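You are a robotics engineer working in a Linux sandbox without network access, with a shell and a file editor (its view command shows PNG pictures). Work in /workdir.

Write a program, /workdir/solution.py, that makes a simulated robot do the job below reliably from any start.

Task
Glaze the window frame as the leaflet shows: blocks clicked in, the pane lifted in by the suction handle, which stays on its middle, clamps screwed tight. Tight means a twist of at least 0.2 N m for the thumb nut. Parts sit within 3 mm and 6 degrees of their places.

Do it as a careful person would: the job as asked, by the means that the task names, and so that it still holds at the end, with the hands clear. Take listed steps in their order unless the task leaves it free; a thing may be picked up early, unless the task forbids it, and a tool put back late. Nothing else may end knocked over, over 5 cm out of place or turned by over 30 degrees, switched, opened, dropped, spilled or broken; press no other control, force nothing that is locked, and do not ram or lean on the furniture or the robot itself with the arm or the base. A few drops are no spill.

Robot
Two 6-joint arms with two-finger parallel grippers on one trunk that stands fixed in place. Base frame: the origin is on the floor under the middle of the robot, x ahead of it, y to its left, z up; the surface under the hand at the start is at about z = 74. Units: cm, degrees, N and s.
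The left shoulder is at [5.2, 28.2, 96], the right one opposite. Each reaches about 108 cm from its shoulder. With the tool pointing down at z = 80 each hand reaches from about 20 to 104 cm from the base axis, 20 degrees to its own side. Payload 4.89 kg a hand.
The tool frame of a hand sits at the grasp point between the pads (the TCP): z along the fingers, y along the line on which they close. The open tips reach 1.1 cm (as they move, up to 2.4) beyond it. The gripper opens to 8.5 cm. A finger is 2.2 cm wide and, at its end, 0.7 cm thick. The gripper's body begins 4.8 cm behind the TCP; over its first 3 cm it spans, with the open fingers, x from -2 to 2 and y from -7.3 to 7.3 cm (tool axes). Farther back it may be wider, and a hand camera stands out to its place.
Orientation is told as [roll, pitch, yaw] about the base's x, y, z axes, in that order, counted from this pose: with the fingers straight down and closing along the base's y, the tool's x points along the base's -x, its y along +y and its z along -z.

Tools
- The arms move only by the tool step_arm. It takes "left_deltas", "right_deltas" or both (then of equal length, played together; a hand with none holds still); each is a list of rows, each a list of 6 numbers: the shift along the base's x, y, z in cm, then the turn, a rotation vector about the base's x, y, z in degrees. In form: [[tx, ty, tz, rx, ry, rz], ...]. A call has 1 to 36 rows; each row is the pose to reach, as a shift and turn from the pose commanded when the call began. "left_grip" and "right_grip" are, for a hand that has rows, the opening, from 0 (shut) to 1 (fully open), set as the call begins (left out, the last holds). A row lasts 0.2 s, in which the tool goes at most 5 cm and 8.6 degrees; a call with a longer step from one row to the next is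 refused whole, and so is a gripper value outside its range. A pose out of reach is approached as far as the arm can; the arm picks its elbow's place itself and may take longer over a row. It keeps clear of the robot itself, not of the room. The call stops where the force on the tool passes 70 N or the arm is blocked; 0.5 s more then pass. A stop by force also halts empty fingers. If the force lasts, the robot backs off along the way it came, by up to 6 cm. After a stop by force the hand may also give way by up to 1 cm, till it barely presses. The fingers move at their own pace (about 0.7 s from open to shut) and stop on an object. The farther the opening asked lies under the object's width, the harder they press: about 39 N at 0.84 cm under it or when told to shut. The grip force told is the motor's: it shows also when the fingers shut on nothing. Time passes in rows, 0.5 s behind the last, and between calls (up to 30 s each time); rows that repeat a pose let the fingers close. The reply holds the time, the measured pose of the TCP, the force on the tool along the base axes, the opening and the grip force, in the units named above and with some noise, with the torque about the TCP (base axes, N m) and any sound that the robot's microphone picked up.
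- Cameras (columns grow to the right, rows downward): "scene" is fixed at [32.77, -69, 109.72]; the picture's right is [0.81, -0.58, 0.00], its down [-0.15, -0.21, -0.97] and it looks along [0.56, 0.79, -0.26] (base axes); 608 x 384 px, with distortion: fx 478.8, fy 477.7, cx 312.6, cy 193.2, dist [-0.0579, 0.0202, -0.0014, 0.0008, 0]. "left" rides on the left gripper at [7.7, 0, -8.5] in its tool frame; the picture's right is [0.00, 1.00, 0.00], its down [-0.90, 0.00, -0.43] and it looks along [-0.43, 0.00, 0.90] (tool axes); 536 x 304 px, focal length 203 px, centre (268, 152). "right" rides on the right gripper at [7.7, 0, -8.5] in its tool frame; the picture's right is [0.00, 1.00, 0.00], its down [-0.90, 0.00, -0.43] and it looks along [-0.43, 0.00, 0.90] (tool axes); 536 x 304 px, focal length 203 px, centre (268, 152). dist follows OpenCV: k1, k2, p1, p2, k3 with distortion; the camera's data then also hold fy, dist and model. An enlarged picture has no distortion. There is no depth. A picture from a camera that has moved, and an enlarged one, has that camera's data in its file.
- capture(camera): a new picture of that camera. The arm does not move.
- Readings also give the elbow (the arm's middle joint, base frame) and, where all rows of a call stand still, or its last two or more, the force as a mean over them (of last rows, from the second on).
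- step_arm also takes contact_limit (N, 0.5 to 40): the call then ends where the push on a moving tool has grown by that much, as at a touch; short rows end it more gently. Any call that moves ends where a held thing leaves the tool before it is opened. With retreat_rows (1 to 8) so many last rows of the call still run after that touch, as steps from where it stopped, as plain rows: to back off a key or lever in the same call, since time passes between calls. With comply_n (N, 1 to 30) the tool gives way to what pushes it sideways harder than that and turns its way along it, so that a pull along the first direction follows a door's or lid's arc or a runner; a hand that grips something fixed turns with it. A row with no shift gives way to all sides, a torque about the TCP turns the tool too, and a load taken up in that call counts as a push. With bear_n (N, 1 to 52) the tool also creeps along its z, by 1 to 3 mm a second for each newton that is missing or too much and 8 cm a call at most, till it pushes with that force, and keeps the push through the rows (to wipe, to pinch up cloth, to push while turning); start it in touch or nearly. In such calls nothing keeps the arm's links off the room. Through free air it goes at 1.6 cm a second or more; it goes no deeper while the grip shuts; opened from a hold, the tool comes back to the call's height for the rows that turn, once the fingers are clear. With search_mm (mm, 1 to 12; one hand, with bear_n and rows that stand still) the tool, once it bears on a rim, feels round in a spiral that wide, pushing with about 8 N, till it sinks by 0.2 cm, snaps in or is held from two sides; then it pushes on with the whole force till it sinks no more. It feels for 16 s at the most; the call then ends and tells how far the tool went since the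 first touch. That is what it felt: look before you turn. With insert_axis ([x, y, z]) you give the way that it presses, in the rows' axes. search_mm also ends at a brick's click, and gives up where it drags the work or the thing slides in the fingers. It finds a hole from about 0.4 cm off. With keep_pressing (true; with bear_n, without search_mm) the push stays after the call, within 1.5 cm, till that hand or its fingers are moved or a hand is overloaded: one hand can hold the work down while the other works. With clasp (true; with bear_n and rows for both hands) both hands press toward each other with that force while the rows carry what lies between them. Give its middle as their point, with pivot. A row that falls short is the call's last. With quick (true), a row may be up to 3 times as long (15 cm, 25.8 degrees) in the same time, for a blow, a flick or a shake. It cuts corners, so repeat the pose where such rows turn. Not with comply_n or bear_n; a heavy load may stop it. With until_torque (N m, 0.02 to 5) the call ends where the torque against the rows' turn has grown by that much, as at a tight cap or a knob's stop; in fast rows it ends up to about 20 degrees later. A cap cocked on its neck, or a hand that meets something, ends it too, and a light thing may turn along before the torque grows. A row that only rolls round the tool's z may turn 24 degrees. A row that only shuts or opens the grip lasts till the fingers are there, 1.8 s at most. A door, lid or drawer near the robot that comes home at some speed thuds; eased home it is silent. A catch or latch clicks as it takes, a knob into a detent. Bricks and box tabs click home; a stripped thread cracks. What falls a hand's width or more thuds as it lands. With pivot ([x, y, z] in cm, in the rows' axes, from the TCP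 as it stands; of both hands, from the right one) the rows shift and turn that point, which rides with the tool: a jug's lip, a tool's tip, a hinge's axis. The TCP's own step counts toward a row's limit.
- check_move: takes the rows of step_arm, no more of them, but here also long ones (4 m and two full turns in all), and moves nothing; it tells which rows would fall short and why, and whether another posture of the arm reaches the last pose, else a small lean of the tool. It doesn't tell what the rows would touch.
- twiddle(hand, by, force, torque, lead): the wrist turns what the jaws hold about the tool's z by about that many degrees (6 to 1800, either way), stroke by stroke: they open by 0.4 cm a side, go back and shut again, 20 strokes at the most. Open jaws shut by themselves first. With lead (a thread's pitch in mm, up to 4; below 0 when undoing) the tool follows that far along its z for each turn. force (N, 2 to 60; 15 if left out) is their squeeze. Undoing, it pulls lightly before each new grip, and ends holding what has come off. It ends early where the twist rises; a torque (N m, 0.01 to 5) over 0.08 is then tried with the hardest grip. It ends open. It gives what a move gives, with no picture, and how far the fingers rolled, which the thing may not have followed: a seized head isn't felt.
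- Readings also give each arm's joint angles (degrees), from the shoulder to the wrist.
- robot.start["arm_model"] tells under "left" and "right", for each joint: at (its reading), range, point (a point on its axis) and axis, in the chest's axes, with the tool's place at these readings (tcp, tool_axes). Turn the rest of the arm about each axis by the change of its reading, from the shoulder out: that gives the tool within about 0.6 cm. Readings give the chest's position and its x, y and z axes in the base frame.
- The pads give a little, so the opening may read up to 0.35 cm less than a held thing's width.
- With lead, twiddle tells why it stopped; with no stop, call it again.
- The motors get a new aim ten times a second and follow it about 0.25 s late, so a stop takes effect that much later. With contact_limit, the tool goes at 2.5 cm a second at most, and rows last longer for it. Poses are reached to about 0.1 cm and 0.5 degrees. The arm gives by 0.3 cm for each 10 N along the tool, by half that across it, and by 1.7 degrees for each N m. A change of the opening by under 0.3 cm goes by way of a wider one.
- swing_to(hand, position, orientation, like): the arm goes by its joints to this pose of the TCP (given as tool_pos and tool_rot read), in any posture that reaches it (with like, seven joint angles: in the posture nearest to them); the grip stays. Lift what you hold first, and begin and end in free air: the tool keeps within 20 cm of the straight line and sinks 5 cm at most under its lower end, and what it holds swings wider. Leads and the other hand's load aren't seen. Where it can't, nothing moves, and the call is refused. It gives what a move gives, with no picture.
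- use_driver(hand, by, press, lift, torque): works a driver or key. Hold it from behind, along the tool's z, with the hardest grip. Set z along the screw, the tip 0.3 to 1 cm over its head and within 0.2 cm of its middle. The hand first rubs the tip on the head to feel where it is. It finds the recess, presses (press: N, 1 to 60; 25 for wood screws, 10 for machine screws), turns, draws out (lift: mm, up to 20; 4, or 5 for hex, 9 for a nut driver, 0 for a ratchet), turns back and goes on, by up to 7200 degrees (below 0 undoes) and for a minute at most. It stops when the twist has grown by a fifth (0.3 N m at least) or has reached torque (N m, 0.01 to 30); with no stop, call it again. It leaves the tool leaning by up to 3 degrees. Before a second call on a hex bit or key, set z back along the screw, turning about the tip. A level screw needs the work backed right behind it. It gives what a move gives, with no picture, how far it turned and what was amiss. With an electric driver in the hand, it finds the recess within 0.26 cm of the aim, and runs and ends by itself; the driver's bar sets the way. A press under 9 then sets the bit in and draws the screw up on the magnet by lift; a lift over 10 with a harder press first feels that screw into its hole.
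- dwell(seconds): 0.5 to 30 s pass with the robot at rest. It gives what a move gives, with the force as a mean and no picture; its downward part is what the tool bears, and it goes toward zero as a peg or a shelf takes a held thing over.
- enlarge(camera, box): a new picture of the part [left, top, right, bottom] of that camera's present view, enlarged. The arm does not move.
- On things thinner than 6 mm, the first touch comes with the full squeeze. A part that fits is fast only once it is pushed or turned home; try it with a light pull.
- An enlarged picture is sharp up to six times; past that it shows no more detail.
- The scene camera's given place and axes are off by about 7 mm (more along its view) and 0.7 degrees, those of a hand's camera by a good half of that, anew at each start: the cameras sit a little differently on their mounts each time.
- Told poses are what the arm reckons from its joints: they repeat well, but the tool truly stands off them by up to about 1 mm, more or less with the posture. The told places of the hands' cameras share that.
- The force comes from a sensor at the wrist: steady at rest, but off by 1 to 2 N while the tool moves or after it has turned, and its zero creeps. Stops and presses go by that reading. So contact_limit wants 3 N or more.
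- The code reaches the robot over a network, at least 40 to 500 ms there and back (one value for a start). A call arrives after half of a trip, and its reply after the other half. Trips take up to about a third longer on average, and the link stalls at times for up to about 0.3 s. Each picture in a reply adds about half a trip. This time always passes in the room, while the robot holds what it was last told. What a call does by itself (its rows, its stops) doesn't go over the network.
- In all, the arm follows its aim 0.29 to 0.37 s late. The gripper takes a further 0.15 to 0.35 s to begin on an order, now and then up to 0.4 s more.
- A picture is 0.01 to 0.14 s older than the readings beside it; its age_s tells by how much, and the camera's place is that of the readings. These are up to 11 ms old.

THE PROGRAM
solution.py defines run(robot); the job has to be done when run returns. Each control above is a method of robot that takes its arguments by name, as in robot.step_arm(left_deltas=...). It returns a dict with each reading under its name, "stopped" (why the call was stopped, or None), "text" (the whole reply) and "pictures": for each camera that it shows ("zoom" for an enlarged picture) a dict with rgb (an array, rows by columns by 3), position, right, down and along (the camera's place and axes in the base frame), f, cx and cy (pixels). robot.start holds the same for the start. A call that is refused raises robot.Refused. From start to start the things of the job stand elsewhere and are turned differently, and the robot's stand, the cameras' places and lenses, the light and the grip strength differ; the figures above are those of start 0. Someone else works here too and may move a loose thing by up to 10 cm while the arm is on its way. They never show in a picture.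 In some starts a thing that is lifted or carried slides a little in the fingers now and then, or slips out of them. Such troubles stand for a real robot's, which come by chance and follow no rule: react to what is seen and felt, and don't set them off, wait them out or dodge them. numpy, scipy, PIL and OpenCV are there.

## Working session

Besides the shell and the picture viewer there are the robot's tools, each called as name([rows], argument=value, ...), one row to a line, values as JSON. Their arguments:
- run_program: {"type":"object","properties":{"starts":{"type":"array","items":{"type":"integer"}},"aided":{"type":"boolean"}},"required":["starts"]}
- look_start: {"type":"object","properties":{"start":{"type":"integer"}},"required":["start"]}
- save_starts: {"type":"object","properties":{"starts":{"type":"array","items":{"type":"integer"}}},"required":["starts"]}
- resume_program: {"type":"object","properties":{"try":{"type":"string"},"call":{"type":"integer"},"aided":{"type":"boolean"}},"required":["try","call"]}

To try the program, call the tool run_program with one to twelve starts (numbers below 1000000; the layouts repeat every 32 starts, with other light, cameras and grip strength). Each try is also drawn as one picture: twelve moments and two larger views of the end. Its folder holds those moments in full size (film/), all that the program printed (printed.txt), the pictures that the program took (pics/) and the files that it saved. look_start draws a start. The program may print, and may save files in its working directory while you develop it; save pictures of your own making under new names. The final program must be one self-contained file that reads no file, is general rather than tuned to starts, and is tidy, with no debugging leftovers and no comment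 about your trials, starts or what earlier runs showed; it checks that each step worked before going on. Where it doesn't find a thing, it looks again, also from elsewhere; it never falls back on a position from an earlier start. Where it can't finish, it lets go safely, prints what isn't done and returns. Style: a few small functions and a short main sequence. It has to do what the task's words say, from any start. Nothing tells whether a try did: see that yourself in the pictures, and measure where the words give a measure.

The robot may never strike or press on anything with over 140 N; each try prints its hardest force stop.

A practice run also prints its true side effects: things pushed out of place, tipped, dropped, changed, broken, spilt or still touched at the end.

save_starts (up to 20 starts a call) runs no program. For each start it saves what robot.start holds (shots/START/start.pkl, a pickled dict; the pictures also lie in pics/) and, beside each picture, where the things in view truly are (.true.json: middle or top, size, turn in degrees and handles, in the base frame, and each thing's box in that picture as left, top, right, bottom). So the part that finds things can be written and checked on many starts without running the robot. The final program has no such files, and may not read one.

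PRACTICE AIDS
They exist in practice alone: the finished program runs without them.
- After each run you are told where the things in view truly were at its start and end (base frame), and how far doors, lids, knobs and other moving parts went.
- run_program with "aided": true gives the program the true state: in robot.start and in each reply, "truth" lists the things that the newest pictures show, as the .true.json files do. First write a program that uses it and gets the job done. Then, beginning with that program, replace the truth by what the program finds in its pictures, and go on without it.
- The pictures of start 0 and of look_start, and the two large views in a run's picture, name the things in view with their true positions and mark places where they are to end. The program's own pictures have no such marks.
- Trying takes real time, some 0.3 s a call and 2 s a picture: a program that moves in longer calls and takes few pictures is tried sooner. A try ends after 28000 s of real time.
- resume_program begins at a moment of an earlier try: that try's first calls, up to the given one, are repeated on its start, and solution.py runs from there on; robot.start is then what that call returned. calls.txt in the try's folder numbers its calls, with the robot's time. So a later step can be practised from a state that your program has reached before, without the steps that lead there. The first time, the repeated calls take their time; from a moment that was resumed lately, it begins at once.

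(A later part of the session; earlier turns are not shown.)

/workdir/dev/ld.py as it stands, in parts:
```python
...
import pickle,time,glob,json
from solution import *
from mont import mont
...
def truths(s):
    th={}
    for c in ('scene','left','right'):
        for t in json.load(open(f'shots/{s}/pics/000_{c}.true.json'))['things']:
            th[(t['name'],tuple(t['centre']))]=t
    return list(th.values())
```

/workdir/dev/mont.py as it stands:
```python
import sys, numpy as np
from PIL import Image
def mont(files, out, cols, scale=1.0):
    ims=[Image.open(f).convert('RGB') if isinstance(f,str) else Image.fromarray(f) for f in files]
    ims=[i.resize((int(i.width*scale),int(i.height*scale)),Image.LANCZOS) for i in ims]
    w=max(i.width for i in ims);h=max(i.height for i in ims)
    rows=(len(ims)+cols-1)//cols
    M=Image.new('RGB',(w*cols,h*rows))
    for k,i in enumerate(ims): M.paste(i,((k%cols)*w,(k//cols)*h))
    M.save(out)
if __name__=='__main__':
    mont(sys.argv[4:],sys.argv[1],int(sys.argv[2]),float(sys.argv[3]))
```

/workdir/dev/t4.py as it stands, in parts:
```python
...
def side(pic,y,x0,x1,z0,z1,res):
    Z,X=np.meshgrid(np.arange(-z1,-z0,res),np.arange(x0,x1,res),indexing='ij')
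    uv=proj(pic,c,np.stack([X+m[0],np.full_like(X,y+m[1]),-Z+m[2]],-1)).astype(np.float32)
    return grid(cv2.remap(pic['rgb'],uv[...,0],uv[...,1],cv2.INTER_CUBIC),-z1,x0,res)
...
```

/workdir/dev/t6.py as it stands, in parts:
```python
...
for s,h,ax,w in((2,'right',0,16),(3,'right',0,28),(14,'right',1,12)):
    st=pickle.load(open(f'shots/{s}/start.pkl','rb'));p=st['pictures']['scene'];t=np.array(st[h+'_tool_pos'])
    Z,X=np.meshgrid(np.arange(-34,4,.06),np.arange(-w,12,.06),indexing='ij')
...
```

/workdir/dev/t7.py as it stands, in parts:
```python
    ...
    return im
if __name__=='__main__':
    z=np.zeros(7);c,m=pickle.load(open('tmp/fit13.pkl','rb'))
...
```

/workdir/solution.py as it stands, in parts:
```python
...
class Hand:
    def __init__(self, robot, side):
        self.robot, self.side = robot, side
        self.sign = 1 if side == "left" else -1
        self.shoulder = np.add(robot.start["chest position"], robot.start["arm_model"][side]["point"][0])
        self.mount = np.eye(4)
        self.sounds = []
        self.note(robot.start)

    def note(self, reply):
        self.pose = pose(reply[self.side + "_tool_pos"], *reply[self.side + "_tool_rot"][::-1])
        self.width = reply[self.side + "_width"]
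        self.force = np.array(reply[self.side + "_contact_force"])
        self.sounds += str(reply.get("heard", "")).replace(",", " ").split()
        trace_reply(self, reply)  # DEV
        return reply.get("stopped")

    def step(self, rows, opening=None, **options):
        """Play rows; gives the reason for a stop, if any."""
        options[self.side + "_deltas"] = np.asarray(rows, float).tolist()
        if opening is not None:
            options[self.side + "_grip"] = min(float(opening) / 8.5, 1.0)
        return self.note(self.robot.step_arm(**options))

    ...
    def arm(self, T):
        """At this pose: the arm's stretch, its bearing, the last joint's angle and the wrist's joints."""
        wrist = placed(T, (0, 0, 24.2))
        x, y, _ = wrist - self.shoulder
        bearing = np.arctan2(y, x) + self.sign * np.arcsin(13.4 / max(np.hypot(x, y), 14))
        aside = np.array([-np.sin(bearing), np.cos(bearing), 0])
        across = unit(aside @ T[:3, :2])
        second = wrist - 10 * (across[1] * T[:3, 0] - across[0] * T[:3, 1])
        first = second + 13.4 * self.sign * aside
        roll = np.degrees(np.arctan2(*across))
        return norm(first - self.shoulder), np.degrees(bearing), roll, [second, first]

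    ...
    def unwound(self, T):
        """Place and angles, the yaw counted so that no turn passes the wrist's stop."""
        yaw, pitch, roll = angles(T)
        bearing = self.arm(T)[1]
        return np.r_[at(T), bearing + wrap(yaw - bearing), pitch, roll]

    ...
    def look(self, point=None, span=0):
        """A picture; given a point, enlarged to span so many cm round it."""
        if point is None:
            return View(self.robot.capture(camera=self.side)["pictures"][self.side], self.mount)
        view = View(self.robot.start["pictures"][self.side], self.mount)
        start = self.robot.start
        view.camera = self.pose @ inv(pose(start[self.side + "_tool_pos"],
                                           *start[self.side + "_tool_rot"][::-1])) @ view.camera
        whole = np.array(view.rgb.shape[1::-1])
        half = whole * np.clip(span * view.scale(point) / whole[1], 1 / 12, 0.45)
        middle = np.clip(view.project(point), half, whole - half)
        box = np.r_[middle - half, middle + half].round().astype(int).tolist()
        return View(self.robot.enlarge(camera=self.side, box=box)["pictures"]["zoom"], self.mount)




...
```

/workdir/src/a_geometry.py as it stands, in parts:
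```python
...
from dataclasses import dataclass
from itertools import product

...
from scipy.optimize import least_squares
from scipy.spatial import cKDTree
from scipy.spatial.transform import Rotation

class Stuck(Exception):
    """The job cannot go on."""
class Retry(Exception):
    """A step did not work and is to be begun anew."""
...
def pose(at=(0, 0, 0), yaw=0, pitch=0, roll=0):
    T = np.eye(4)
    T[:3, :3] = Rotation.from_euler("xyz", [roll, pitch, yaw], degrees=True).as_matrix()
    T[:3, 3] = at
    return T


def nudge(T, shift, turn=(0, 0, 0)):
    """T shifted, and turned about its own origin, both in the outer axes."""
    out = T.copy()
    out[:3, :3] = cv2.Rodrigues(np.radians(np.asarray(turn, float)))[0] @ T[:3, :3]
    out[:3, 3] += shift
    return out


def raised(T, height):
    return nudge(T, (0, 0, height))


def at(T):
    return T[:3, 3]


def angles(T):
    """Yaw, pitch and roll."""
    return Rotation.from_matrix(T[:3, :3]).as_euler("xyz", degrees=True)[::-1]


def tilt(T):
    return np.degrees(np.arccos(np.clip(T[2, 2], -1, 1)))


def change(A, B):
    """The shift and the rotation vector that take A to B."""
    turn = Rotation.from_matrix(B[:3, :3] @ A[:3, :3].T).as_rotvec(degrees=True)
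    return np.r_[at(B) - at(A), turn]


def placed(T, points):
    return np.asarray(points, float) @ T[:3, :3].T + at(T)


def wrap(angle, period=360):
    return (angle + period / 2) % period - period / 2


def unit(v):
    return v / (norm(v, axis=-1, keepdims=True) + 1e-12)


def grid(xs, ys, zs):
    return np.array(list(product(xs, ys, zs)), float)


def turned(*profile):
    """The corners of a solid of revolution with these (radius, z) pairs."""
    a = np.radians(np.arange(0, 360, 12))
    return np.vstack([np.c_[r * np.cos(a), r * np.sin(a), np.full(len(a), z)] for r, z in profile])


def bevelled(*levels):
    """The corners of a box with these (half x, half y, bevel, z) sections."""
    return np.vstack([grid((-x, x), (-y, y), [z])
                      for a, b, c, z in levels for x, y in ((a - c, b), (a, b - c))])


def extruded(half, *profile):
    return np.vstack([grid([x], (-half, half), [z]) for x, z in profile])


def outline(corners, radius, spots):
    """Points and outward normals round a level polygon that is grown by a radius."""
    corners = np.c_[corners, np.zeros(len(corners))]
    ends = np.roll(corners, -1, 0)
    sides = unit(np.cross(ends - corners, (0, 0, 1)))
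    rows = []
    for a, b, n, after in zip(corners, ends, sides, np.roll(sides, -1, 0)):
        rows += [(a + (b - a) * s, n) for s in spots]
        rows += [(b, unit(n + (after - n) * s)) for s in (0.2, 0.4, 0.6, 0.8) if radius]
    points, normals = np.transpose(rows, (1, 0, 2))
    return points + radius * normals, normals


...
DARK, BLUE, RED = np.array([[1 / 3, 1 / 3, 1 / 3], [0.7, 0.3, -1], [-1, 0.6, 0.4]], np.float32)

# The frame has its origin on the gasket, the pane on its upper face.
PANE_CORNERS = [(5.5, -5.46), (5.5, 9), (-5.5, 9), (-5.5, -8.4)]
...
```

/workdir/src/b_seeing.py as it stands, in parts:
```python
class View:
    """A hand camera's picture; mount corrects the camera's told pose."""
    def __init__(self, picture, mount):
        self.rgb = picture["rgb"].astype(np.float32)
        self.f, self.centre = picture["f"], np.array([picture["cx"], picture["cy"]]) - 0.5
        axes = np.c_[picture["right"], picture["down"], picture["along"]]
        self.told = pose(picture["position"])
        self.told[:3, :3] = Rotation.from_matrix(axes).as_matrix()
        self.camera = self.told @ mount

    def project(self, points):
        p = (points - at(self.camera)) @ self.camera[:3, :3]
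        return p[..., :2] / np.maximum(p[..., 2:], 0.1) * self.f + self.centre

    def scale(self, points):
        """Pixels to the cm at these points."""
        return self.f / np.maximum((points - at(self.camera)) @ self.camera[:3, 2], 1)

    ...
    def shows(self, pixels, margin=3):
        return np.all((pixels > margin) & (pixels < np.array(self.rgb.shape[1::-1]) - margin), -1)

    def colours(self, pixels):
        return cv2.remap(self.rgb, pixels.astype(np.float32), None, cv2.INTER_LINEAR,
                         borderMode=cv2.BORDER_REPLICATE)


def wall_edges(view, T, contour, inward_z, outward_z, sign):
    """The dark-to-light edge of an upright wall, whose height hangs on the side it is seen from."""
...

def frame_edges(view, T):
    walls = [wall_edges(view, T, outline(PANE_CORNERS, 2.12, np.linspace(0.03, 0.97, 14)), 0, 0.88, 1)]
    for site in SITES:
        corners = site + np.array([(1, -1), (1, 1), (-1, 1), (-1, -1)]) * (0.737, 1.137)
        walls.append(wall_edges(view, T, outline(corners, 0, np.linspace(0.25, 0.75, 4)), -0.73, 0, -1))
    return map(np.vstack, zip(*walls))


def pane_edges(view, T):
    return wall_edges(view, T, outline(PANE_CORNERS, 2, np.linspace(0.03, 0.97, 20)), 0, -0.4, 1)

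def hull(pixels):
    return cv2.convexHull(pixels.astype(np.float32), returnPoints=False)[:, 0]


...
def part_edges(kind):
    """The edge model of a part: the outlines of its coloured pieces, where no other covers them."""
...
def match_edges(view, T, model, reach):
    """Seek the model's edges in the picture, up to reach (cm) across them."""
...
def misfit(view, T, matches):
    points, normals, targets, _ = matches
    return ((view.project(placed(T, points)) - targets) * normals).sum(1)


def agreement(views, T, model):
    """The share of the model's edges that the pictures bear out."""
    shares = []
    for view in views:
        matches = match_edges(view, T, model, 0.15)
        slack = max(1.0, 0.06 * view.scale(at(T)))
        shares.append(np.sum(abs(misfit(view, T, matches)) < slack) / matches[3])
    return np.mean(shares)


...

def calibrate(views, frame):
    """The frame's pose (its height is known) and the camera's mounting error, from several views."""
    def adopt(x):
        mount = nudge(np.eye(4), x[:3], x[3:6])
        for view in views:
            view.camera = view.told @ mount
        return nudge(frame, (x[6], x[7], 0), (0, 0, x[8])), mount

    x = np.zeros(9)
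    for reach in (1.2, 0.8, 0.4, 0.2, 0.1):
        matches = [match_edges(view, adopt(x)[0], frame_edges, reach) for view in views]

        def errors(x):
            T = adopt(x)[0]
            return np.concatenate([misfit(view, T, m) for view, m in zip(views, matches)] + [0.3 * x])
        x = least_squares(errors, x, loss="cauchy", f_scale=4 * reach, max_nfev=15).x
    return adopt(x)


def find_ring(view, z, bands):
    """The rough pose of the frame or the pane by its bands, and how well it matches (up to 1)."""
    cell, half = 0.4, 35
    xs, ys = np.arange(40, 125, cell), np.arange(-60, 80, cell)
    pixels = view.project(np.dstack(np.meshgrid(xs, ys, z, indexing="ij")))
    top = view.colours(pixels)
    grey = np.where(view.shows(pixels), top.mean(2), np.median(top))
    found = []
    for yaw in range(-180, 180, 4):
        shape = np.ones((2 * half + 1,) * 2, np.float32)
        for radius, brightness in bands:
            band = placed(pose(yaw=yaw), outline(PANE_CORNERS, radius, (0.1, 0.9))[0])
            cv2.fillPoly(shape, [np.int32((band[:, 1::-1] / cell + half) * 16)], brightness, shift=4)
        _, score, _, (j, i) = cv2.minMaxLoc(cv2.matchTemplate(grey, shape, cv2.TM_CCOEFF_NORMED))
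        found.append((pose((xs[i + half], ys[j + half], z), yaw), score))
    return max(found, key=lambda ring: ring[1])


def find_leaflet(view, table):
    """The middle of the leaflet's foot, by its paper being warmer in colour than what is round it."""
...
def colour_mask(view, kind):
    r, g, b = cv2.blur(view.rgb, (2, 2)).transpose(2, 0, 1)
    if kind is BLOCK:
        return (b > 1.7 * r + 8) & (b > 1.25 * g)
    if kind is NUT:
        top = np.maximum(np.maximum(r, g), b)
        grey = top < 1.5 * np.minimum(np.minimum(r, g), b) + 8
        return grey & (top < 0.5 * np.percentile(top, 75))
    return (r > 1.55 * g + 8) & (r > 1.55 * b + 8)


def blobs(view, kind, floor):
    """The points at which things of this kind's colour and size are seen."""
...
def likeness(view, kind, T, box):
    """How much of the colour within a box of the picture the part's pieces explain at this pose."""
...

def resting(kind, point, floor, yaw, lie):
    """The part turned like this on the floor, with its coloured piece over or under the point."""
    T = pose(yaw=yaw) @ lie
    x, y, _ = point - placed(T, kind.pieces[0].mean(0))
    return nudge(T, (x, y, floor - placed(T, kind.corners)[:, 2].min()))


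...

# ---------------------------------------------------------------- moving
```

View /workdir/runs/008_start13/film.png

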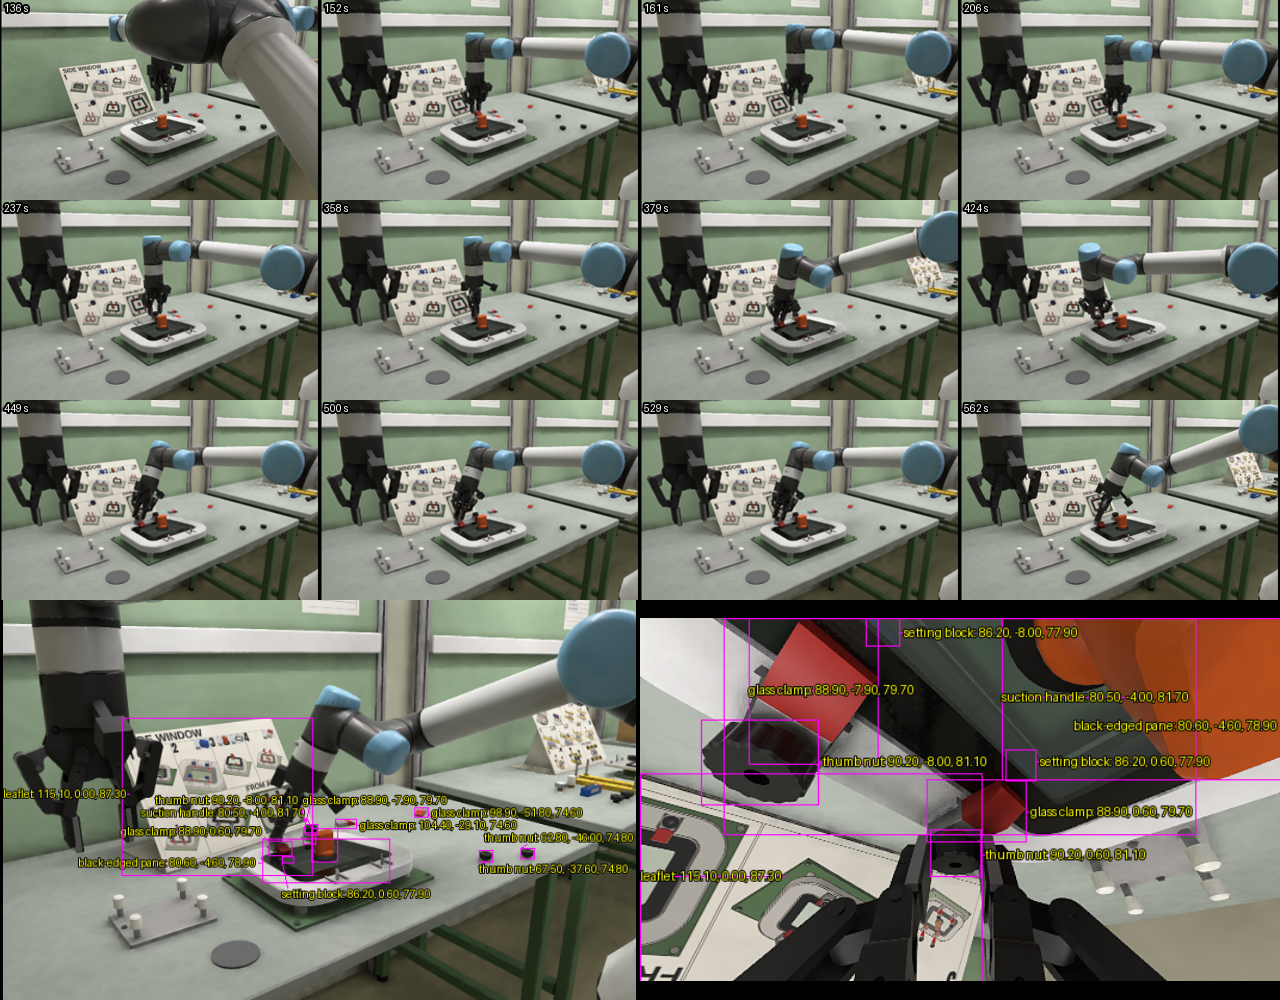

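```bash
cd /workdir && python3 - <<'EOF'
s=open('src/a_geometry.py').read()
a=s.index('# The frame has its origin on the gasket'); 
s=s[:a]+'''# The frame's origin lies on its gasket; its bands run round the corners of the pane.
PANE_CORNERS = [(5.5, -5.46), (5.5, 9), (-5.5, 9), (-5.5, -8.4)]
FRAME_BANDS = [(6.5, 1.3), (2.1, 0.4), (-1.2, 0.6)]  # radius, brightness
PANE_BANDS = [(2, 0.15), (-0.6, 0.7)]
TABLE, BOARD, POCKET, STAND, RIM, STUD_TOP = -3.8, -3.2, -0.7, 1.1, 1.3, 3.4  # heights
NUT_START, NUT_SEAT, THREAD_PITCH = 3.1, 2.5, 0.1
POCKETS = [pose((x, y, POCKET)) for x, y in ((5.7, 5.6), (5.7, -3), (-5.7, 5.6), (-5.7, -5))]
STUDS = [pose((np.sign(x) * 9.7, y, 0), 180 * (x < 0)) for x, y, _ in map(at, POCKETS)]
PANE_MIDDLE = pose((0, 1, 0), 90)
LEAFLET_HALF, LEAFLET_TOP = 21, np.array([14.1, 0, 26.5])


def band(radius, z=0.0):
    return outline(PANE_CORNERS, radius, (0, 1) if radius > 0 else (0.12, 0.88))[0] + (0, 0, z)


@dataclass(eq=False)
class Kind:
    """A sort of part. Its origin lies in its foot, on the axis that it is fitted along."""
    name: str
    pieces: list  # convex solids; it is found by the first one's colour, and gripped across its y
    shades: list  # colour weights for their outlines
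    period: float  # it is the same after this turn about z
    grip: tuple  # where the fingertips hold it for fitting
    entry: float  # how far it sinks into its place
    push: float  # the force that seats it
    lies: tuple = (pose(),)  # the ways it can rest, upright first
    holes: tuple = ()  # discs, seen from the side that they lie on

    def __post_init__(self):
        self.corners = np.vstack(self.pieces)
        self.size = np.ptp(self.corners, axis=0)
        self.middle = self.corners.min(0) + self.size / 2


BLOCK = Kind("setting block",
             [bevelled((0.62, 1.02, 0.07, 0), (0.69, 1.09, 0.14, 0.07), (0.69, 1.09, 0.14, 1.45),
                       (0.54, 0.94, 0.05, 1.6))],
             [BLUE], period=180, grip=(0, 0, 0.9), entry=-POCKET, push=14,
             lies=(pose(), pose(pitch=90), pose(roll=90)))
CLAMP = Kind("glass clamp",
             [extruded(1.1, (-1.4, 0), (-1.4, 1.2), (-2.59, 1.2), (-3.78, 0.51), (-3.78, 0)),
              extruded(1.1, (-1.4, 0), (-1.4, 1.2), (1.22, 1.2), (1.22, 0))],
             [RED, None], period=360, grip=(-0.55, 0, 0.45), entry=STUD_TOP - RIM, push=8,
             lies=(pose(), pose(roll=90), pose(roll=-90), pose(roll=180)),
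             holes=(turned((0.36, 1.2)), turned((0.36, 0))))
NUT = Kind("thumb nut",
           [turned((1.31, 0.6), (1.31, 1.5), (1.22, 1.6)), turned((0.8, 0), (0.8, 0.6))],
           [DARK, None], period=1, grip=(0, 0, 0.45), entry=STUD_TOP - NUT_SEAT, push=6,
           lies=(pose(), pose(pitch=90), pose(pitch=180)),
           holes=(turned((0.32, 1.6)), turned((0.32, 0))))
HANDLE = Kind("suction handle",
              [bevelled((1.7, 0.9, 0.25, 1), (1.7, 0.9, 0.25, 4.9), (1.45, 0.65, 0.15, 5.2)),
               turned((1.8, 0.7), (1.8, 1), (1.5, 1.3)), turned((2.5, 0), (2.5, 0.2), (1.8, 0.7))],
              [RED, RED, DARK], period=180, grip=(0, 0, 2.1), entry=0, push=8)
PANE = Kind("pane",  # with the handle on it, whose origin it shares
            HANDLE.pieces + [placed(inv(PANE_MIDDLE), np.vstack([band(2), band(2, -0.4)]))],
            [None, None, None, DARK], period=360, grip=HANDLE.grip, entry=0.4, push=6)


# ---------------------------------------------------------------- seeing

'''
open('src/a_geometry.py','w').write(s)

s=open('src/b_seeing.py').read()
a=s.index('def frame_edges'); b=s.index('def hull')
s=s[:a]+'''def frame_edges(view, T):
    walls = [wall_edges(view, T, outline(PANE_CORNERS, 2.12, np.linspace(0.03, 0.97, 14)), 0, 0.88, 1)]
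    for pocket in POCKETS:
        corners = at(pocket)[:2] + np.array([(1, -1), (1, 1), (-1, 1), (-1, -1)]) * (0.737, 1.137)
        walls.append(wall_edges(view, T, outline(corners, 0, np.linspace(0.25, 0.75, 4)), POCKET, 0, -1))
    return map(np.vstack, zip(*walls))


'''+s[b:]
a=s.index('def agreement'); b=s.index('def calibrate')
s=s[:a]+'''def agreement(view, T, model):
    """The share of the model's edges that the picture bears out."""
    matches = match_edges(view, T, model, 0.15)
    return np.sum(abs(misfit(view, T, matches)) < max(1.0, 0.06 * view.scale(at(T)))) / matches[3]


def fit(view, kind, guess, leeway, axes=np.eye(3), reaches=(0.5, 0.25, 0.12)):
    """Refine a part's pose by its edges; leeway is its likely error along and about the axes."""
    def moved(x):
        return nudge(guess, *(x * leeway).reshape(2, 3) @ axes.T)

    def errors(x, matches, soft):
        e = misfit(view, moved(x), matches) / soft
        return np.r_[np.sign(e) * np.sqrt(np.log1p(e * e)), x]

    x, model = np.zeros(6), part_edges(kind)
    for reach in reaches:
        soft = max(0.7, reach * view.scale(at(guess)) / 4)
        x = least_squares(errors, x, args=(match_edges(view, moved(x), model, reach), soft), max_nfev=12).x
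    return moved(x), agreement(view, moved(x), model)


'''+s[b:]
s=s.replace('''def find_ring(view, z, bands):''','''def find_ring(view, z, bands, taken=(0, 0)):''')
s=s.replace('''    pixels = view.project(np.dstack(np.meshgrid(xs, ys, z, indexing="ij")))
    top = view.colours(pixels)
    grey = np.where(view.shows(pixels), top.mean(2), np.median(top))
''','''    points = np.dstack(np.meshgrid(xs, ys, z, indexing="ij"))
    top = view.colours(view.project(points)).mean(2)
    top[~view.shows(view.project(points))] = np.median(top)
    free = np.uint8(norm(points[half:-half, half:-half, :2] - taken[:2], axis=2) > 18)
''')
s=s.replace('''            band = placed(pose(yaw=yaw), outline(PANE_CORNERS, radius, (0.1, 0.9))[0])
            cv2.fillPoly(shape, [np.int32((band[:, 1::-1] / cell + half) * 16)], brightness, shift=4)
        _, score, _, (j, i) = cv2.minMaxLoc(cv2.matchTemplate(grey, shape, cv2.TM_CCOEFF_NORMED))''','''            ring = placed(pose(yaw=yaw), band(radius))[:, 1::-1] / cell + half
            cv2.fillPoly(shape, [np.int32(ring * 16)], brightness, shift=4)
        _, score, _, (j, i) = cv2.minMaxLoc(cv2.matchTemplate(top, shape, cv2.TM_CCOEFF_NORMED), free)''')
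s=s.replace("return grey & (top < 0.5 * np.percentile(top, 75))","return grey & (top < 0.6 * np.percentile(top, 75))")
a=s.index('def resting'); b=s.index('# ---------------------------------------------------------------- moving')
s=s[:a]+'''def resting(kind, point, floor, attitude):
    """The part in this attitude on the floor, with its coloured piece over or under the point."""
    x, y, _ = point - placed(attitude, kind.pieces[0].mean(0))
    return nudge(attitude, (x, y, floor - placed(attitude, kind.corners)[:, 2].min()))


def identify(view, kind, point, floor):
    """The pose of the part that shows at this point, or None if it is no such part."""
    reach = 1.25 * norm(kind.corners - kind.pieces[0].mean(0), axis=1).max() * view.scale(point)
    box = np.clip(view.project(point) + [[-reach], [reach]], 0, view.rgb.shape[1::-1]).astype(int)
    found = []
    for lie in kind.lies:
        guesses = [resting(kind, point, floor, pose(yaw=yaw) @ lie) for yaw in range(0, 360, 10)]
        guess = max(guesses, key=lambda T: likeness(view, kind, T, box))
        for height, slope, doubt in ((0, 0, 0), (0.3, 5, 0.2)):
            T, share = fit(view, kind, guess, (0.5, 0.5, height, slope, slope, 15))
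            found.append((share + likeness(view, kind, T, box) - doubt - 0.1 * (tilt(lie) > 1), share, T))
    _, share, T = max(found, key=lambda entry: entry[0])
    trace("identify", kind.name, at(T), angles(T), share)  # DEV
    return T if share > 0.55 else None


'''+s[b:]
open('src/b_seeing.py','w').write(s)
EOF
cat > src/c_moving.py <<'EOF'
MAX_STRETCH = 81.0  # from the shoulder to the wrist, the elbow a little bent
BALL = turned(*[(np.cos(a), np.sin(a)) for a in np.radians(np.arange(-80, 81, 20))])


def tip_reach(opening):
    """How far the fingertips stand beyond the TCP."""
    return np.sqrt(32.66 - (opening / 2 - 0.6) ** 2) - 3.295


@cache
def gripper_points(opening):
    """Points all over the gripper and its camera."""
    inner, back = opening / 2, np.arange(0, 9.1, 0.75)
    outer = np.interp(back, (0, 1.2, 3, 5.1, 9), (inner + 0.75, inner + 0.9, inner + 1.6, inner + 3.4, 7))
    half = np.interp(back, (0, 3, 5, 9), (1.1, 1.2, 1.6, 2.5))
    fingers = [grid(np.linspace(-x, x, 5), (-y, -inner, inner, y), [z - tip_reach(opening)])
               for x, y, z in zip(half, outer, back)]
    balls = ((-8.2, 9.6, 2.5), (4.2, 9.6, 2.3), (0, 11, 4.5), (0, 18, 5.5), (0, 24, 6.5))
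    return np.vstack(fingers + [BALL * radius + (x, 0, z) for x, z, radius in balls])


class Hand:
    def __init__(self, robot, side):
        self.robot, self.side = robot, side
        self.sign = 1 if side == "left" else -1
        self.shoulder = np.add(robot.start["chest position"], robot.start["arm_model"][side]["point"][0])
        self.parking = pose(self.shoulder + (46, 8 * self.sign, 6))
        self.mount = np.eye(4)  # the camera's true pose in its told one
        self.bias = np.zeros(3)  # what makes this arm's readings agree with the other's
        self.part = self.held = None  # what it holds, and that part's pose in the hand
        self.sounds = ""
        self.note(robot.start)
        self.first_pose = self.pose

    def note(self, reply):
        self.pose = pose(reply[self.side + "_tool_pos"] + self.bias, *reply[self.side + "_tool_rot"][::-1])
        self.width = reply[self.side + "_width"]
        self.sounds += str(reply.get("heard", ""))
        trace_reply(self, reply)  # DEV
        return reply.get("stopped")

    def step(self, rows, opening=None, **options):
        """Play rows; gives the reason for a stop, if any."""
        options[self.side + "_deltas"] = np.asarray(rows, float).tolist()
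        if opening is not None:
            options[self.side + "_grip"] = min(float(opening) / 8.5, 1.0)
        return self.note(self.robot.step_arm(**options))

    def stay(self, rows=1, opening=None, **options):
        return self.step(np.zeros((rows, 6)), opening, **options)

    def arm(self, T):
        """At this pose: the arm's stretch, its bearing, the last joint's angle and the wrist's joints."""
        wrist = placed(T, (0, 0, 24.2))
        x, y, _ = wrist - self.shoulder
        bearing = np.arctan2(y, x) + self.sign * np.arcsin(13.4 / max(np.hypot(x, y), 14))
        aside = np.array([-np.sin(bearing), np.cos(bearing), 0])
        across = unit(aside @ T[:3, :2])
        second = wrist - 10 * (across[1] * T[:3, 0] - across[0] * T[:3, 1])
        first = second + 13.4 * self.sign * aside
        roll = np.degrees(np.arctan2(*across))
        return norm(first - self.shoulder), np.degrees(bearing), roll, [second, first]

    def reaches(self, T):
        stretch, _, roll, _ = self.arm(T)
        return stretch < MAX_STRETCH and abs(roll) < 166

    def within_reach(self, T):
        for _ in range(3):
            back = unit((self.shoulder - at(T)) * (1, 1, 0))
            T = nudge(T, back * max(self.arm(T)[0] - MAX_STRETCH - 0.4, 0))
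        return T

    def points(self, T, opening):
        """Points all over the hand and the wrist at this pose."""
        joints = [BALL * 6.5 + joint for joint in self.arm(T)[3]]
        return np.vstack([placed(T, gripper_points(round(opening, 1)))] + joints)

    def unwound(self, T):
        """Place and angles, the yaw counted so that no turn passes the wrist's stop."""
        yaw, pitch, roll = angles(T)
        _, bearing, last_joint, _ = self.arm(T)
        return np.r_[at(T), bearing + last_joint + wrap(yaw - bearing - last_joint), pitch, roll]

    def path(self, start, end, pace, turn=8):
        a, b = self.unwound(start), self.unwound(end)
        count = int(max(norm((b - a)[:3]) / pace, norm((b - a)[3:]) / turn)) + 1
        return [self.within_reach(pose(p[:3], *p[3:])) for p in np.linspace(a, b, count + 1)]

    def move(self, *stops, pace=4.0, **options):
        """Go through these poses at a pace in cm a row, pausing for a row at each."""
        turn = 15 if options.get("quick") else 8
        path = [T for leg in pairwise((self.pose, *stops)) for T in self.path(*leg, pace, turn)]
        for i in range(1, len(path), 36):
            stopped = self.step([change(self.pose, T) for T in path[i:i + 36]], **options)
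            if stopped:
                return stopped
        return None

    def release(self):
        """Let go, and rise clear of what was held."""
        self.part = None
        self.stay(opening=self.width + 1.1)
        self.move(raised(self.pose, 3.5), pace=2)

    def view(self, picture):
        return View(dict(picture, position=picture["position"] + self.bias), self.mount)

    def look(self, point=None, span=0):
        """A picture; given a point, enlarged to span so many cm round it."""
        view = View(self.robot.start["pictures"][self.side], self.mount)
        view.camera = self.pose @ inv(self.first_pose) @ view.camera
        whole = np.array(view.rgb.shape[1::-1])
        share = 1 if point is None else max(span * view.scale(point) / whole[1], 1 / 12)
        if share > 0.45:
            return self.view(self.robot.capture(camera=self.side)["pictures"][self.side])
        middle = np.clip(view.project(point), share * whole, (1 - share) * whole)
        box = np.r_[middle - share * whole, middle + share * whole].round().astype(int).tolist()
        return self.view(self.robot.enlarge(camera=self.side, box=box)["pictures"]["zoom"])


# ---------------------------------------------------------------- the bench

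EOF
cat > src/d_bench.py <<'EOF'
@dataclass(eq=False)
class Part:
    kind: Kind
    pose: np.ndarray
    fitted: bool = False

    @property
    def middle(self):
        return placed(self.pose, self.kind.middle)


class Relief:
    """A height map of the bench."""
    CELL, CORNER = 0.2, np.array([10, -100])

    def __init__(self, floor):
        self.heights = np.full((700, 1000), floor, np.float32)

    def add(self, corners):
        cells = (corners[:, :2] - self.CORNER)[:, ::-1] / self.CELL
        cv2.fillConvexPoly(self.heights, np.int32(cells[hull(cells)] * 16), corners[:, 2].max(), shift=4)

    def under(self, points):
        cells = np.rint((points[..., :2] - self.CORNER) / self.CELL).astype(int)
        return self.heights[tuple(np.clip(cells, 0, np.subtract(self.heights.shape, 1)).T)]

    def gap(self, points):
        return np.min(points[:, 2] - self.under(points))


class Bench:
    """The hands, and what is known of the things on the table."""

    def __init__(self, robot):
        self.hands = self.left, self.right = Hand(robot, "left"), Hand(robot, "right")
        self.frame = self.stand = self.leaflet = None
        self.parts = []

    def loose(self, kind):
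        return [part for part in self.parts if part.kind is kind and not part.fitted]

    def relief(self, margin, without=()):
        relief = Relief(self.frame[2, 3] + TABLE)
        for share in np.linspace(0, 1, 20):
            strip = grid((LEAFLET_TOP[0] * share - 1, 22), (-LEAFLET_HALF - 1, LEAFLET_HALF + 1),
                         [LEAFLET_TOP[2] * share + 1])
            relief.add(placed(self.leaflet, strip))
        relief.add(placed(self.stand, band(0, -0.4)))
        solids = [grid((-12.8, 12.8), (-16.5, 16.5), [BOARD]), band(6.5, RIM), band(2.1), band(-1.2, BOARD)]
        for solid in solids + [placed(stud, turned((0.4, STUD_TOP))) for stud in STUDS]:
            relief.add(placed(self.frame, solid))
        fixed = relief.heights.copy()
        pieces = [placed(p.pose, piece) for p in self.parts if p not in without for piece in p.kind.pieces]
        for piece in sorted(pieces, key=lambda corners: corners[:, 2].max()):
            relief.add(piece)
        size = 2 * round(margin / relief.CELL) + 1
        disc = cv2.getStructuringElement(cv2.MORPH_ELLIPSE, (size, size))
        relief.heights = cv2.dilate(np.maximum(relief.heights, fixed), disc)
        return relief

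    def travel(self, hand, goal, opening=None):
        """Park the other hand; then go up, across and down, no higher than what is in the way needs."""
        for other in self.hands:
            if other is not hand and goal is not hand.parking:
                self.park(other)
        relief = self.relief(1.2, [hand.part])
        load = placed(hand.held, filled(hand.part.kind.corners)) if hand.part else np.zeros((1, 3))
        for z in max(hand.pose[2, 3], goal[2, 3]) + np.arange(0, 30, 0.7):
            ends = [raised(T, z - T[2, 3]) for T in (hand.pose, goal)]
            if all(relief.gap(np.vstack([hand.points(T, max(hand.width, opening or 0)), placed(T, load)])) > 0.9
                   for T in hand.path(*ends, pace=1.5)):
                break
        stopped = hand.move(*ends, goal, pace=2.5 if hand.part else 4, opening=opening, quick=not hand.part)
        if stopped:
            raise Retry(stopped)

    def park(self, hand):
        if norm(at(hand.pose) - at(hand.parking)) > 3:
            self.travel(hand, hand.parking)


def overview(bench):
    """Find the frame, the pane and the leaflet roughly, from high up."""
    bench.right.move(bench.right.parking, quick=True)
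    for x, y, pitch in ((68, 18, -20), (62, 0, -15), (62, 35, -15), (75, 15, -25)):
        bench.left.move(pose((x, y, NOMINAL_TABLE + 32), 0, pitch), opening=0, quick=True)
        view = bench.left.look()
        frame, frame_score = find_ring(view, NOMINAL_TABLE - TABLE + RIM / 2, FRAME_BANDS)
        stand, pane_score = find_ring(view, NOMINAL_TABLE - TABLE + STAND, PANE_BANDS, at(frame))
        trace("overview", at(frame), frame_score, at(stand), pane_score)  # DEV
        if min(frame_score, pane_score) > 0.6:
            bench.frame, bench.stand = raised(frame, -RIM / 2), stand
            bench.leaflet = find_leaflet(view, at(raised(bench.frame, TABLE)))
            bench.parts.append(Part(PANE, stand @ PANE_MIDDLE))
            return
    raise Stuck("the frame and the pane were not found")


def gauge(bench, hand):
    """Feel the frame's height, then measure the frame and the camera's mount from several sides."""
    rim = pose(placed(bench.frame, (-9.8, 0.3, RIM + tip_reach(0))))
    bench.travel(hand, raised(rim, 2), opening=0)
    if not hand.move(raised(rim, -2), pace=0.2, contact_limit=4):
        raise Retry("the frame was not felt")
    frame, views = raised(bench.frame, hand.pose[2, 3] - rim[2, 3]), []
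    for yaw, pitch, spot in ((-90, 0, (0, 0, 11)), (0, 0, (-4, -6, 10)), (0, 0, (2, 6, 16)),
                             (0, -25, (-8, 0, 11)), (90, 0, (0, 0, 11))):
        bench.travel(hand, pose(at(frame), yaw - 20 * hand.sign) @ pose(spot, 0, pitch), opening=8.5)
        views.append(hand.look())
    frame, hand.mount = calibrate(views, frame)
    share = np.mean([agreement(view, frame, frame_edges) for view in views])
    trace("gauge", hand.side, at(frame), angles(frame), change(np.eye(4), hand.mount), share)  # DEV
    if share < 0.55:
        raise Retry("the frame was not seen clearly")
    if hand is bench.left:
        bench.frame = frame
    else:
        hand.bias = at(bench.frame) - at(frame)
        bench.frame = nudge(bench.frame, 0, change(bench.frame, frame)[3:] / 2)


def sightings(bench, view, kind):
    """(point, height of what it lies on) for whatever may be a loose part of this kind."""
    relief = bench.relief(0, [part for part in bench.parts if part.kind is not PANE])
    paper = view.project(placed(bench.leaflet, extruded(LEAFLET_HALF, (0, 0), LEAFLET_TOP[::2])))
    paper = paper[hull(paper)].astype(np.float32)
    fitted = [placed(p.pose, p.kind.pieces[0].mean(0)) for p in bench.parts if p.fitted and p.kind is kind]
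    for floor in bench.frame[2, 3] + np.array([TABLE, BOARD, 0, RIM]):
        for point in blobs(view, kind, floor):
            pixel, (x, y, _) = view.project(point), point - at(bench.frame)
            if (abs(x) < 36 and abs(y) < 64 and abs(relief.under(point) - floor) < 0.29
                    and cv2.pointPolygonTest(paper, pixel.tolist(), True) < 0
                    and all(norm(view.project(p) - pixel) > view.scale(p) for p in fitted)):
                yield point, floor


def inspect(bench, hand, kind, point):
    """The pose of the part of this kind near the point, from an enlarged picture; or None."""
    view = hand.look(point, 2 + 0.5 * kind.size.max())
    for spot, floor in sorted(sightings(bench, view, kind), key=lambda seen: norm(seen[0] - point)):
        T = identify(view, kind, spot, floor) if norm(spot - point) < 3 else None
        if T is not None:
            return T
    return None


def survey(bench, wanted):
    """Find the loose parts anew, from one lookout after another till none is missing."""
    bench.parts = [part for part in bench.parts if part.fitted or part.kind is PANE]
    lookouts = [(bench.right, -12, -25, 0), (bench.right, -12, -25, -32), (bench.left, -12, 20, 0),
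                (bench.right, -2, -36, -20), (bench.right, 2, -12, -30), (bench.left, -2, 0, -10),
                (bench.left, -2, 28, -25), (bench.right, -16, -40, 0), (bench.right, -16, -5, 0)]
    for hand, x, y, pitch in lookouts:
        missing = [kind for kind, count in ((BLOCK, 4), (HANDLE, 1), (CLAMP, 4), (NUT, 4))
                   if sum(part.kind is kind for part in bench.parts) < count]
        if not missing:
            return
        bench.travel(hand, pose(at(bench.frame) + (x, y, 26), 0, pitch), opening=0)
        view = hand.look()
        for kind in missing:
            for point, _ in sightings(bench, view, kind):
                known = [part.middle for part in bench.parts if part.kind is kind]
                T = None if any(norm(p - point) < 1.8 for p in known) else inspect(bench, hand, kind, point)
                if T is not None and all(norm(p - placed(T, kind.middle)) > 1.2 for p in known):
                    bench.parts.append(Part(kind, T))
    if not bench.loose(wanted):
        raise Stuck(f"no {wanted.name} was found")


# ---------------------------------------------------------------- planning

EOF
cat > src/e_planning.py <<'EOF'
HOVER = 3.5  # how far over its grip the hand stops to look


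@dataclass
class Grip:
    hand: Hand
    part: Part
    hold: np.ndarray  # the hand's pose in the part's axes
    width: float
    cost: float

    def works(self, relief, T, play=1.1):
        """Whether the hand can hold the part so at this pose, and open there by some play."""
        H = T @ self.hold
        return (self.hand.reaches(raised(H, HOVER))
                and relief.gap(self.hand.points(H, self.width + play)) > 0.05)


def grips(bench, relief, part, fitting):
    """The ways to pick a part up as it lies, the least leaning first."""
    kind, found = part.kind, []
    lie = max(kind.lies, key=lambda T: T[2, :3] @ part.pose[2, :3])
    if fitting and tilt(lie) > 1:
        return found
    corners = placed(lie, kind.pieces[0] if fitting else kind.corners)
    spot = kind.grip if fitting else np.r_[placed(lie, kind.middle)[:2], corners[:, 2].min() + 0.2]
    step = 15 if kind is NUT and tilt(lie) != 90 else 180 if fitting else 90
    most = (20 if kind is BLOCK else 30) if fitting else 50
    for hand, yaw, lean in product(bench.hands, range(0, 360, step), range(-most, most + 1, 5)):
        width = np.ptp(corners @ pose(yaw=yaw)[:3, 1])
        forward = np.clip(1.1 * np.tan(np.radians(lean)), -1.1, 1.1)
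        hold = pose(spot, yaw, lean) @ pose((-forward, 0, tip_reach(width)))
        hold = inv(lie) @ raised(hold, (1.1 - abs(forward)) * abs(np.sin(np.radians(lean))))
        stretch, _, roll, _ = hand.arm(part.pose @ hold)
        grip = Grip(hand, part, hold, width, abs(lean) + abs(roll) / 60 + stretch / 10)
        if grip.works(relief, part.pose, 1.5):
            found.append(grip)
    return sorted(found, key=lambda grip: grip.cost)


def fitting_plan(bench, relief, part, goal):
    """A grip that takes the part straight to its place, and its pose there; or None."""
    turns = (0, -30, -60, -90) if part.kind is NUT else (0,)
    for grip in grips(bench, relief, part, True):
        targets = [goal @ pose(yaw=yaw) for yaw in range(0, 360, max(part.kind.period, 10))]
        for target in sorted(targets, key=lambda T: abs(grip.hand.arm(T @ grip.hold)[2] + 2 * turns[-1])):
            if all(grip.works(relief, target @ pose(yaw=turn)) for turn in turns):
                return grip, target
    return None


def free_spots(bench, part):
    """Where the part can be laid down before the frame, in reach of both hands."""
    spots = [placed(bench.frame, (-19, y, TABLE)) for y in (0, 4, -4, 8, -8, 12, -12, -16, -20)]
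    others = [other.middle for other in bench.parts if other is not part]
    return sorted(spots, key=lambda spot: -min([8] + [norm((p - spot)[:2]) for p in others]))[:3]


def staging_plan(bench, relief, part, goal):
    """A grip that takes the part to where it is handier, and its pose there; or None."""
    choices = grips(bench, relief, part, False)
    for lie, spot, yaw in product(part.kind.lies[:3], free_spots(bench, part), range(0, 360, 30)):
        target = resting(part.kind, spot, spot[2], pose(yaw=angles(goal)[0] + yaw) @ lie)
        grip = next((grip for grip in choices if grip.works(relief, target)), None)
        if grip and (tilt(lie) > 1 or fitting_plan(bench, relief, Part(part.kind, target), goal)):
            return grip, target
    return None


def plan(bench, kind, goal):
    """The best grip for this step, the pose to bring the part to, and whether that is its place."""
    for planner in (fitting_plan,) if kind in (HANDLE, PANE) else (fitting_plan, staging_plan):
        plans = [planner(bench, bench.relief(0.2, [part]), part, goal) for part in bench.loose(kind)]
        if any(plans):
            return *min(filter(None, plans), key=lambda pair: pair[0].cost), planner is fitting_plan
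    raise Retry(f"no {kind.name} is within reach")


# ---------------------------------------------------------------- handling

EOF
cat > src/f_handling.py <<'EOF'
TIGHT = 0.3  # N m


def aligned(kind, T, like):
    """Of the poses that look the same as T, the one nearest to another."""
    offset = angles(inv(T) @ like)[0]
    return T @ pose(yaw=offset - wrap(offset, kind.period))


def sight_pane(bench, hand):
    """Bring the pane's pose up to date, from over it."""
    pane, view = bench.loose(PANE)[0], hand.look()
    T, share = fit(view, PANE, pane.pose, (1, 1, 0, 0, 0, 4), reaches=(1.5, 0.8, 0.4, 0.15))
    trace("pane", at(T), angles(T), share)  # DEV
    if share < 0.35:
        raise Retry("the pane is not where it was")
    pane.pose = T
    return T


def pick(bench, grip):
    hand, part, kind = grip.hand, grip.part, grip.part.kind
    bench.travel(hand, raised(part.pose @ grip.hold, HOVER), opening=grip.width + 1.5)
    seen = sight_pane(bench, hand) if kind is PANE else inspect(bench, hand, kind, part.middle)
    if seen is None:
        raise Retry(f"the {kind.name} is not where it was")
    before, part.pose = part.pose, aligned(kind, seen, part.pose)
    trace_truth("hover", kind, part.pose)  # DEV
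    if norm(placed(part.pose, kind.corners) - placed(before, kind.corners), axis=1).max() > 1:
        raise Retry(f"the {kind.name} has moved")
    if hand.move(raised(part.pose @ grip.hold, HOVER - 0.3), part.pose @ grip.hold, contact_limit=8):
        raise Retry(f"the fingers met something on their way to the {kind.name}")
    hand.stay(opening=0)
    if abs(hand.width - grip.width) > 0.35:
        raise Retry(f"the fingers did not get hold of the {kind.name}")
    hand.part, hand.held = part, inv(grip.hold)


def check_load(hand):
    """Measure how the part now sits in the fingers."""
    kind, guess = hand.part.kind, hand.pose @ hand.held
    view = hand.look(placed(guess, kind.middle), 1 + 0.5 * kind.size.max())
    T, share = fit(view, kind, guess, (0.3, 0.1, 0.3, 0.5, 3, 0.5), hand.pose[:3, :3])
    trace("load", change(hand.held, inv(hand.pose) @ T), share)  # DEV
    trace_truth("load", kind, T)  # DEV
    if share < 0.3:
        raise Retry(f"the {kind.name} is not seen in the fingers")
    hand.held = inv(hand.pose) @ T


def height_over(hand, target):
    return (hand.pose @ hand.held - target)[2, 3]


def set_down(bench, hand, target):
    bench.travel(hand, raised(target, 1.2) @ inv(hand.held))
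    hand.move(raised(target, -0.6) @ inv(hand.held), pace=0.3, contact_limit=4)
    hand.part.pose = target
    hand.release()


def clicked(hand):
    return hand.sounds.rfind("snap") > hand.sounds.rfind("pop")


def insert(hand, target):
    """Feel the held part into its place; tells whether it went home."""
    kind = hand.part.kind
    hand.sounds = ""
    hand.move(raised(target, kind.entry + 0.4) @ inv(hand.held), pace=0.5)
    if kind in (HANDLE, PANE):
        hand.move(raised(target, -0.6) @ inv(hand.held), pace=0.15, contact_limit=kind.push)
        if height_over(hand, target) < 0.2 or kind is HANDLE:
            return True
    hand.stay(3, bear_n=kind.push, search_mm=4, insert_axis=[0, 0, -1])
    trace("insert", change(target, hand.pose @ hand.held))  # DEV
    if kind is BLOCK:
        return clicked(hand)
    return height_over(hand, target) < kind.entry - (0.1 if kind is NUT else kind.entry / 2)


def screw(bench, hand, target):
    """Run the held nut down in strokes, till it bears the twist twice running."""
    relief = bench.relief(0.2, [hand.part])
    grip = Grip(hand, hand.part, inv(hand.held), hand.width, 0)
    back, ahead = (next(turn for turn in range(0, 360, 8)
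                        if not grip.works(relief, target @ pose(yaw=way * (turn + 8)))) for way in (1, -1))
    stroke, total, tight = ahead, 0, 0
    while total < 9 * 360:
        left = max(NUT_START - NUT_SEAT - total / 360 * THREAD_PITCH, 0)
        start, turns = hand.unwound(hand.pose)[3], np.arange(8, min(stroke, 288) + 1, 8)
        stopped = hand.step([(0, 0, -min(turn / 360 * THREAD_PITCH, left), 0, 0, -turn) for turn in turns],
                            pivot=(at(target) + (0, 0, 1) - at(hand.pose)).tolist(), until_torque=TIGHT)
        total += start - hand.unwound(hand.pose)[3]
        tight = tight + 1 if stopped and "torque" in stopped else 0
        if tight == 2:
            trace("screwed", total, back, ahead)  # DEV
            return
        hand.stay(opening=grip.width + 1.1)
        left = max(NUT_START - NUT_SEAT - total / 360 * THREAD_PITCH, 0)
        stroke = min(back + ahead, 288)
        now = hand.unwound(hand.pose)[3] - hand.unwound(target @ grip.hold)[3]
        begin = (back - ahead + stroke) / 2
        turns = np.linspace(now, begin, int(abs(begin - now) / 16) + 2)[1:]
        hand.step([change(hand.pose, raised(target, left) @ pose(yaw=turn) @ grip.hold) for turn in turns], quick=True)
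        hand.stay(opening=0)
        if abs(hand.width - grip.width) > 0.35:
            break
    raise Retry("the nut did not come tight")


def sits_right(hand, kind, target):
    view = hand.look(placed(target, kind.middle), 1 + 0.5 * kind.size.max())
    T, share = fit(view, kind, target, (0.2, 0.2, 0, 0, 0, 3))
    off = change(target, T)
    trace("sits", kind.name, off, share)  # DEV
    trace_truth("final", kind, target)  # DEV
    return share > 0.3 and norm(off[:3]) < 0.3 and abs(wrap(off[5], kind.period)) < 6


def place(bench, hand, target):
    part, kind = hand.part, hand.part.kind
    for _ in range(3):
        bench.travel(hand, raised(target, kind.entry + 1.2) @ inv(hand.held))
        if kind is HANDLE:
            target = aligned(HANDLE, sight_pane(bench, hand), target)
        check_load(hand)
        if insert(hand, target):
            break
    else:
        raise Retry(f"the {kind.name} did not go home")
    if kind is NUT:
        screw(bench, hand, target)
    hand.release()
    if not sits_right(hand, kind, target) or kind is BLOCK and not clicked(hand):
        raise Retry(f"the {kind.name} does not sit right")
    part.pose, part.fitted = target, True


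def free_hands(bench):
    """Lay down what is still held, and open fingers that are shut on something."""
    for hand in bench.hands:
        if hand.part and hand.width > 0.8:
            spot, attitude = free_spots(bench, hand.part)[0], pose(yaw=angles(hand.pose @ hand.held)[0])
            aside = resting(hand.part.kind, spot, spot[2], attitude)
            set_down(bench, hand, hand.part.pose)
        elif norm(at(hand.pose) - at(hand.parking)) > 3:
            hand.release()


def fit_part(bench, kind, goal):
    """Bring a part of this kind to its place, beginning anew after a mishap."""
    for _ in range(10):
        try:
            if not bench.loose(kind):
                survey(bench, kind)
            grip, target, final = plan(bench, kind, goal)
            trace("PLAN", kind.name, grip.hand.side, at(grip.part.pose), angles(grip.part.pose @ grip.hold), at(target), angles(target @ grip.hold), final)  # DEV
            pick(bench, grip)
            if final:
                return place(bench, grip.hand, target)
            set_down(bench, grip.hand, target)
        except Retry as mishap:
            print(f"Beginning this step anew: {mishap}")
            free_hands(bench)
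            survey(bench, kind)
    raise Stuck(f"a {kind.name} could not be fitted")


# ---------------------------------------------------------------- the job

def run(robot):
    robot = Spy(robot)  # DEV
    bench = Bench(robot)
    steps = [(BLOCK, pocket) for pocket in POCKETS]
    steps += [(HANDLE, None), (PANE, raised(PANE_MIDDLE, RIM))]
    steps += [(CLAMP, raised(stud, RIM)) for stud in STUDS]
    steps += [(NUT, raised(stud, NUT_SEAT)) for stud in STUDS]
    try:
        overview(bench)
        for hand in bench.hands:
            gauge(bench, hand)
        while steps:
            kind, site = steps[0]
            fit_part(bench, kind, bench.loose(PANE)[0].pose if kind is HANDLE else bench.frame @ site)
            steps.pop(0)
        print("The window is glazed.")
    except (Stuck, Retry, robot.Refused) as trouble:
        print(f"Stopped: {trouble}. Not fitted: {', '.join(kind.name for kind, _ in steps)}.")
        free_hands(bench)
    for hand in bench.hands:
        bench.park(hand)
    robot.done(bench)  # DEV
EOF
cat > dev/spy.py <<'EOF'


# DEV tail
import pickle, time, sys
np.set_printoptions(precision=2, suppress=True, linewidth=200, legacy='1.25')
SPY = {'truth': None, 'clock': 0, 'log': None, 'n': 0, 'calls': 0}
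def trace(*a):
    line = f"[{SPY['clock']:.0f}s c{SPY['calls']} p{SPY['n']}] " + ' '.join(str(np.round(x, 2)) if isinstance(x, (float, np.ndarray, np.floating)) else str(x) for x in a)
    if SPY['log']: SPY['log'].write(line + '\n'); SPY['log'].flush()
    elif SPY.get('echo'): print(line)
STD = ('clock', 'left_', 'right_', 'chest', 'left joints', 'right joints')
def trace_reply(h, r):
    SPY['clock'] = r.get('clock', 0); s = h.side
    extra = ' | '.join(l for l in r.get('text', '').split('\n') if not l.startswith(STD))[:260]
    trace('  .', s[0], r[s + '_tool_pos'], r[s + '_tool_rot'], 'F', r[s + '_contact_force'], 'T', r[s + '_ft_torque'], 'w', r[s + '_width'], r[s + '_finger_force'], SPY.get('opts', ''), extra)
def trace_truth(tag, kind, T):
    L = [t for t in SPY['truth'] or [] if kind.name in t['name']]
    if not L: return
    mid = placed(T, kind.middle) if kind is not PANE else placed(T @ inv(PANE_MIDDLE), (0, .3, -.2))
    t = min(L, key=lambda t: norm(t['centre'] - mid))
    dy = wrap(angles(T)[0] - t['yaw'] + {HANDLE: 0, PANE: 180}.get(kind, 90), kind.period)
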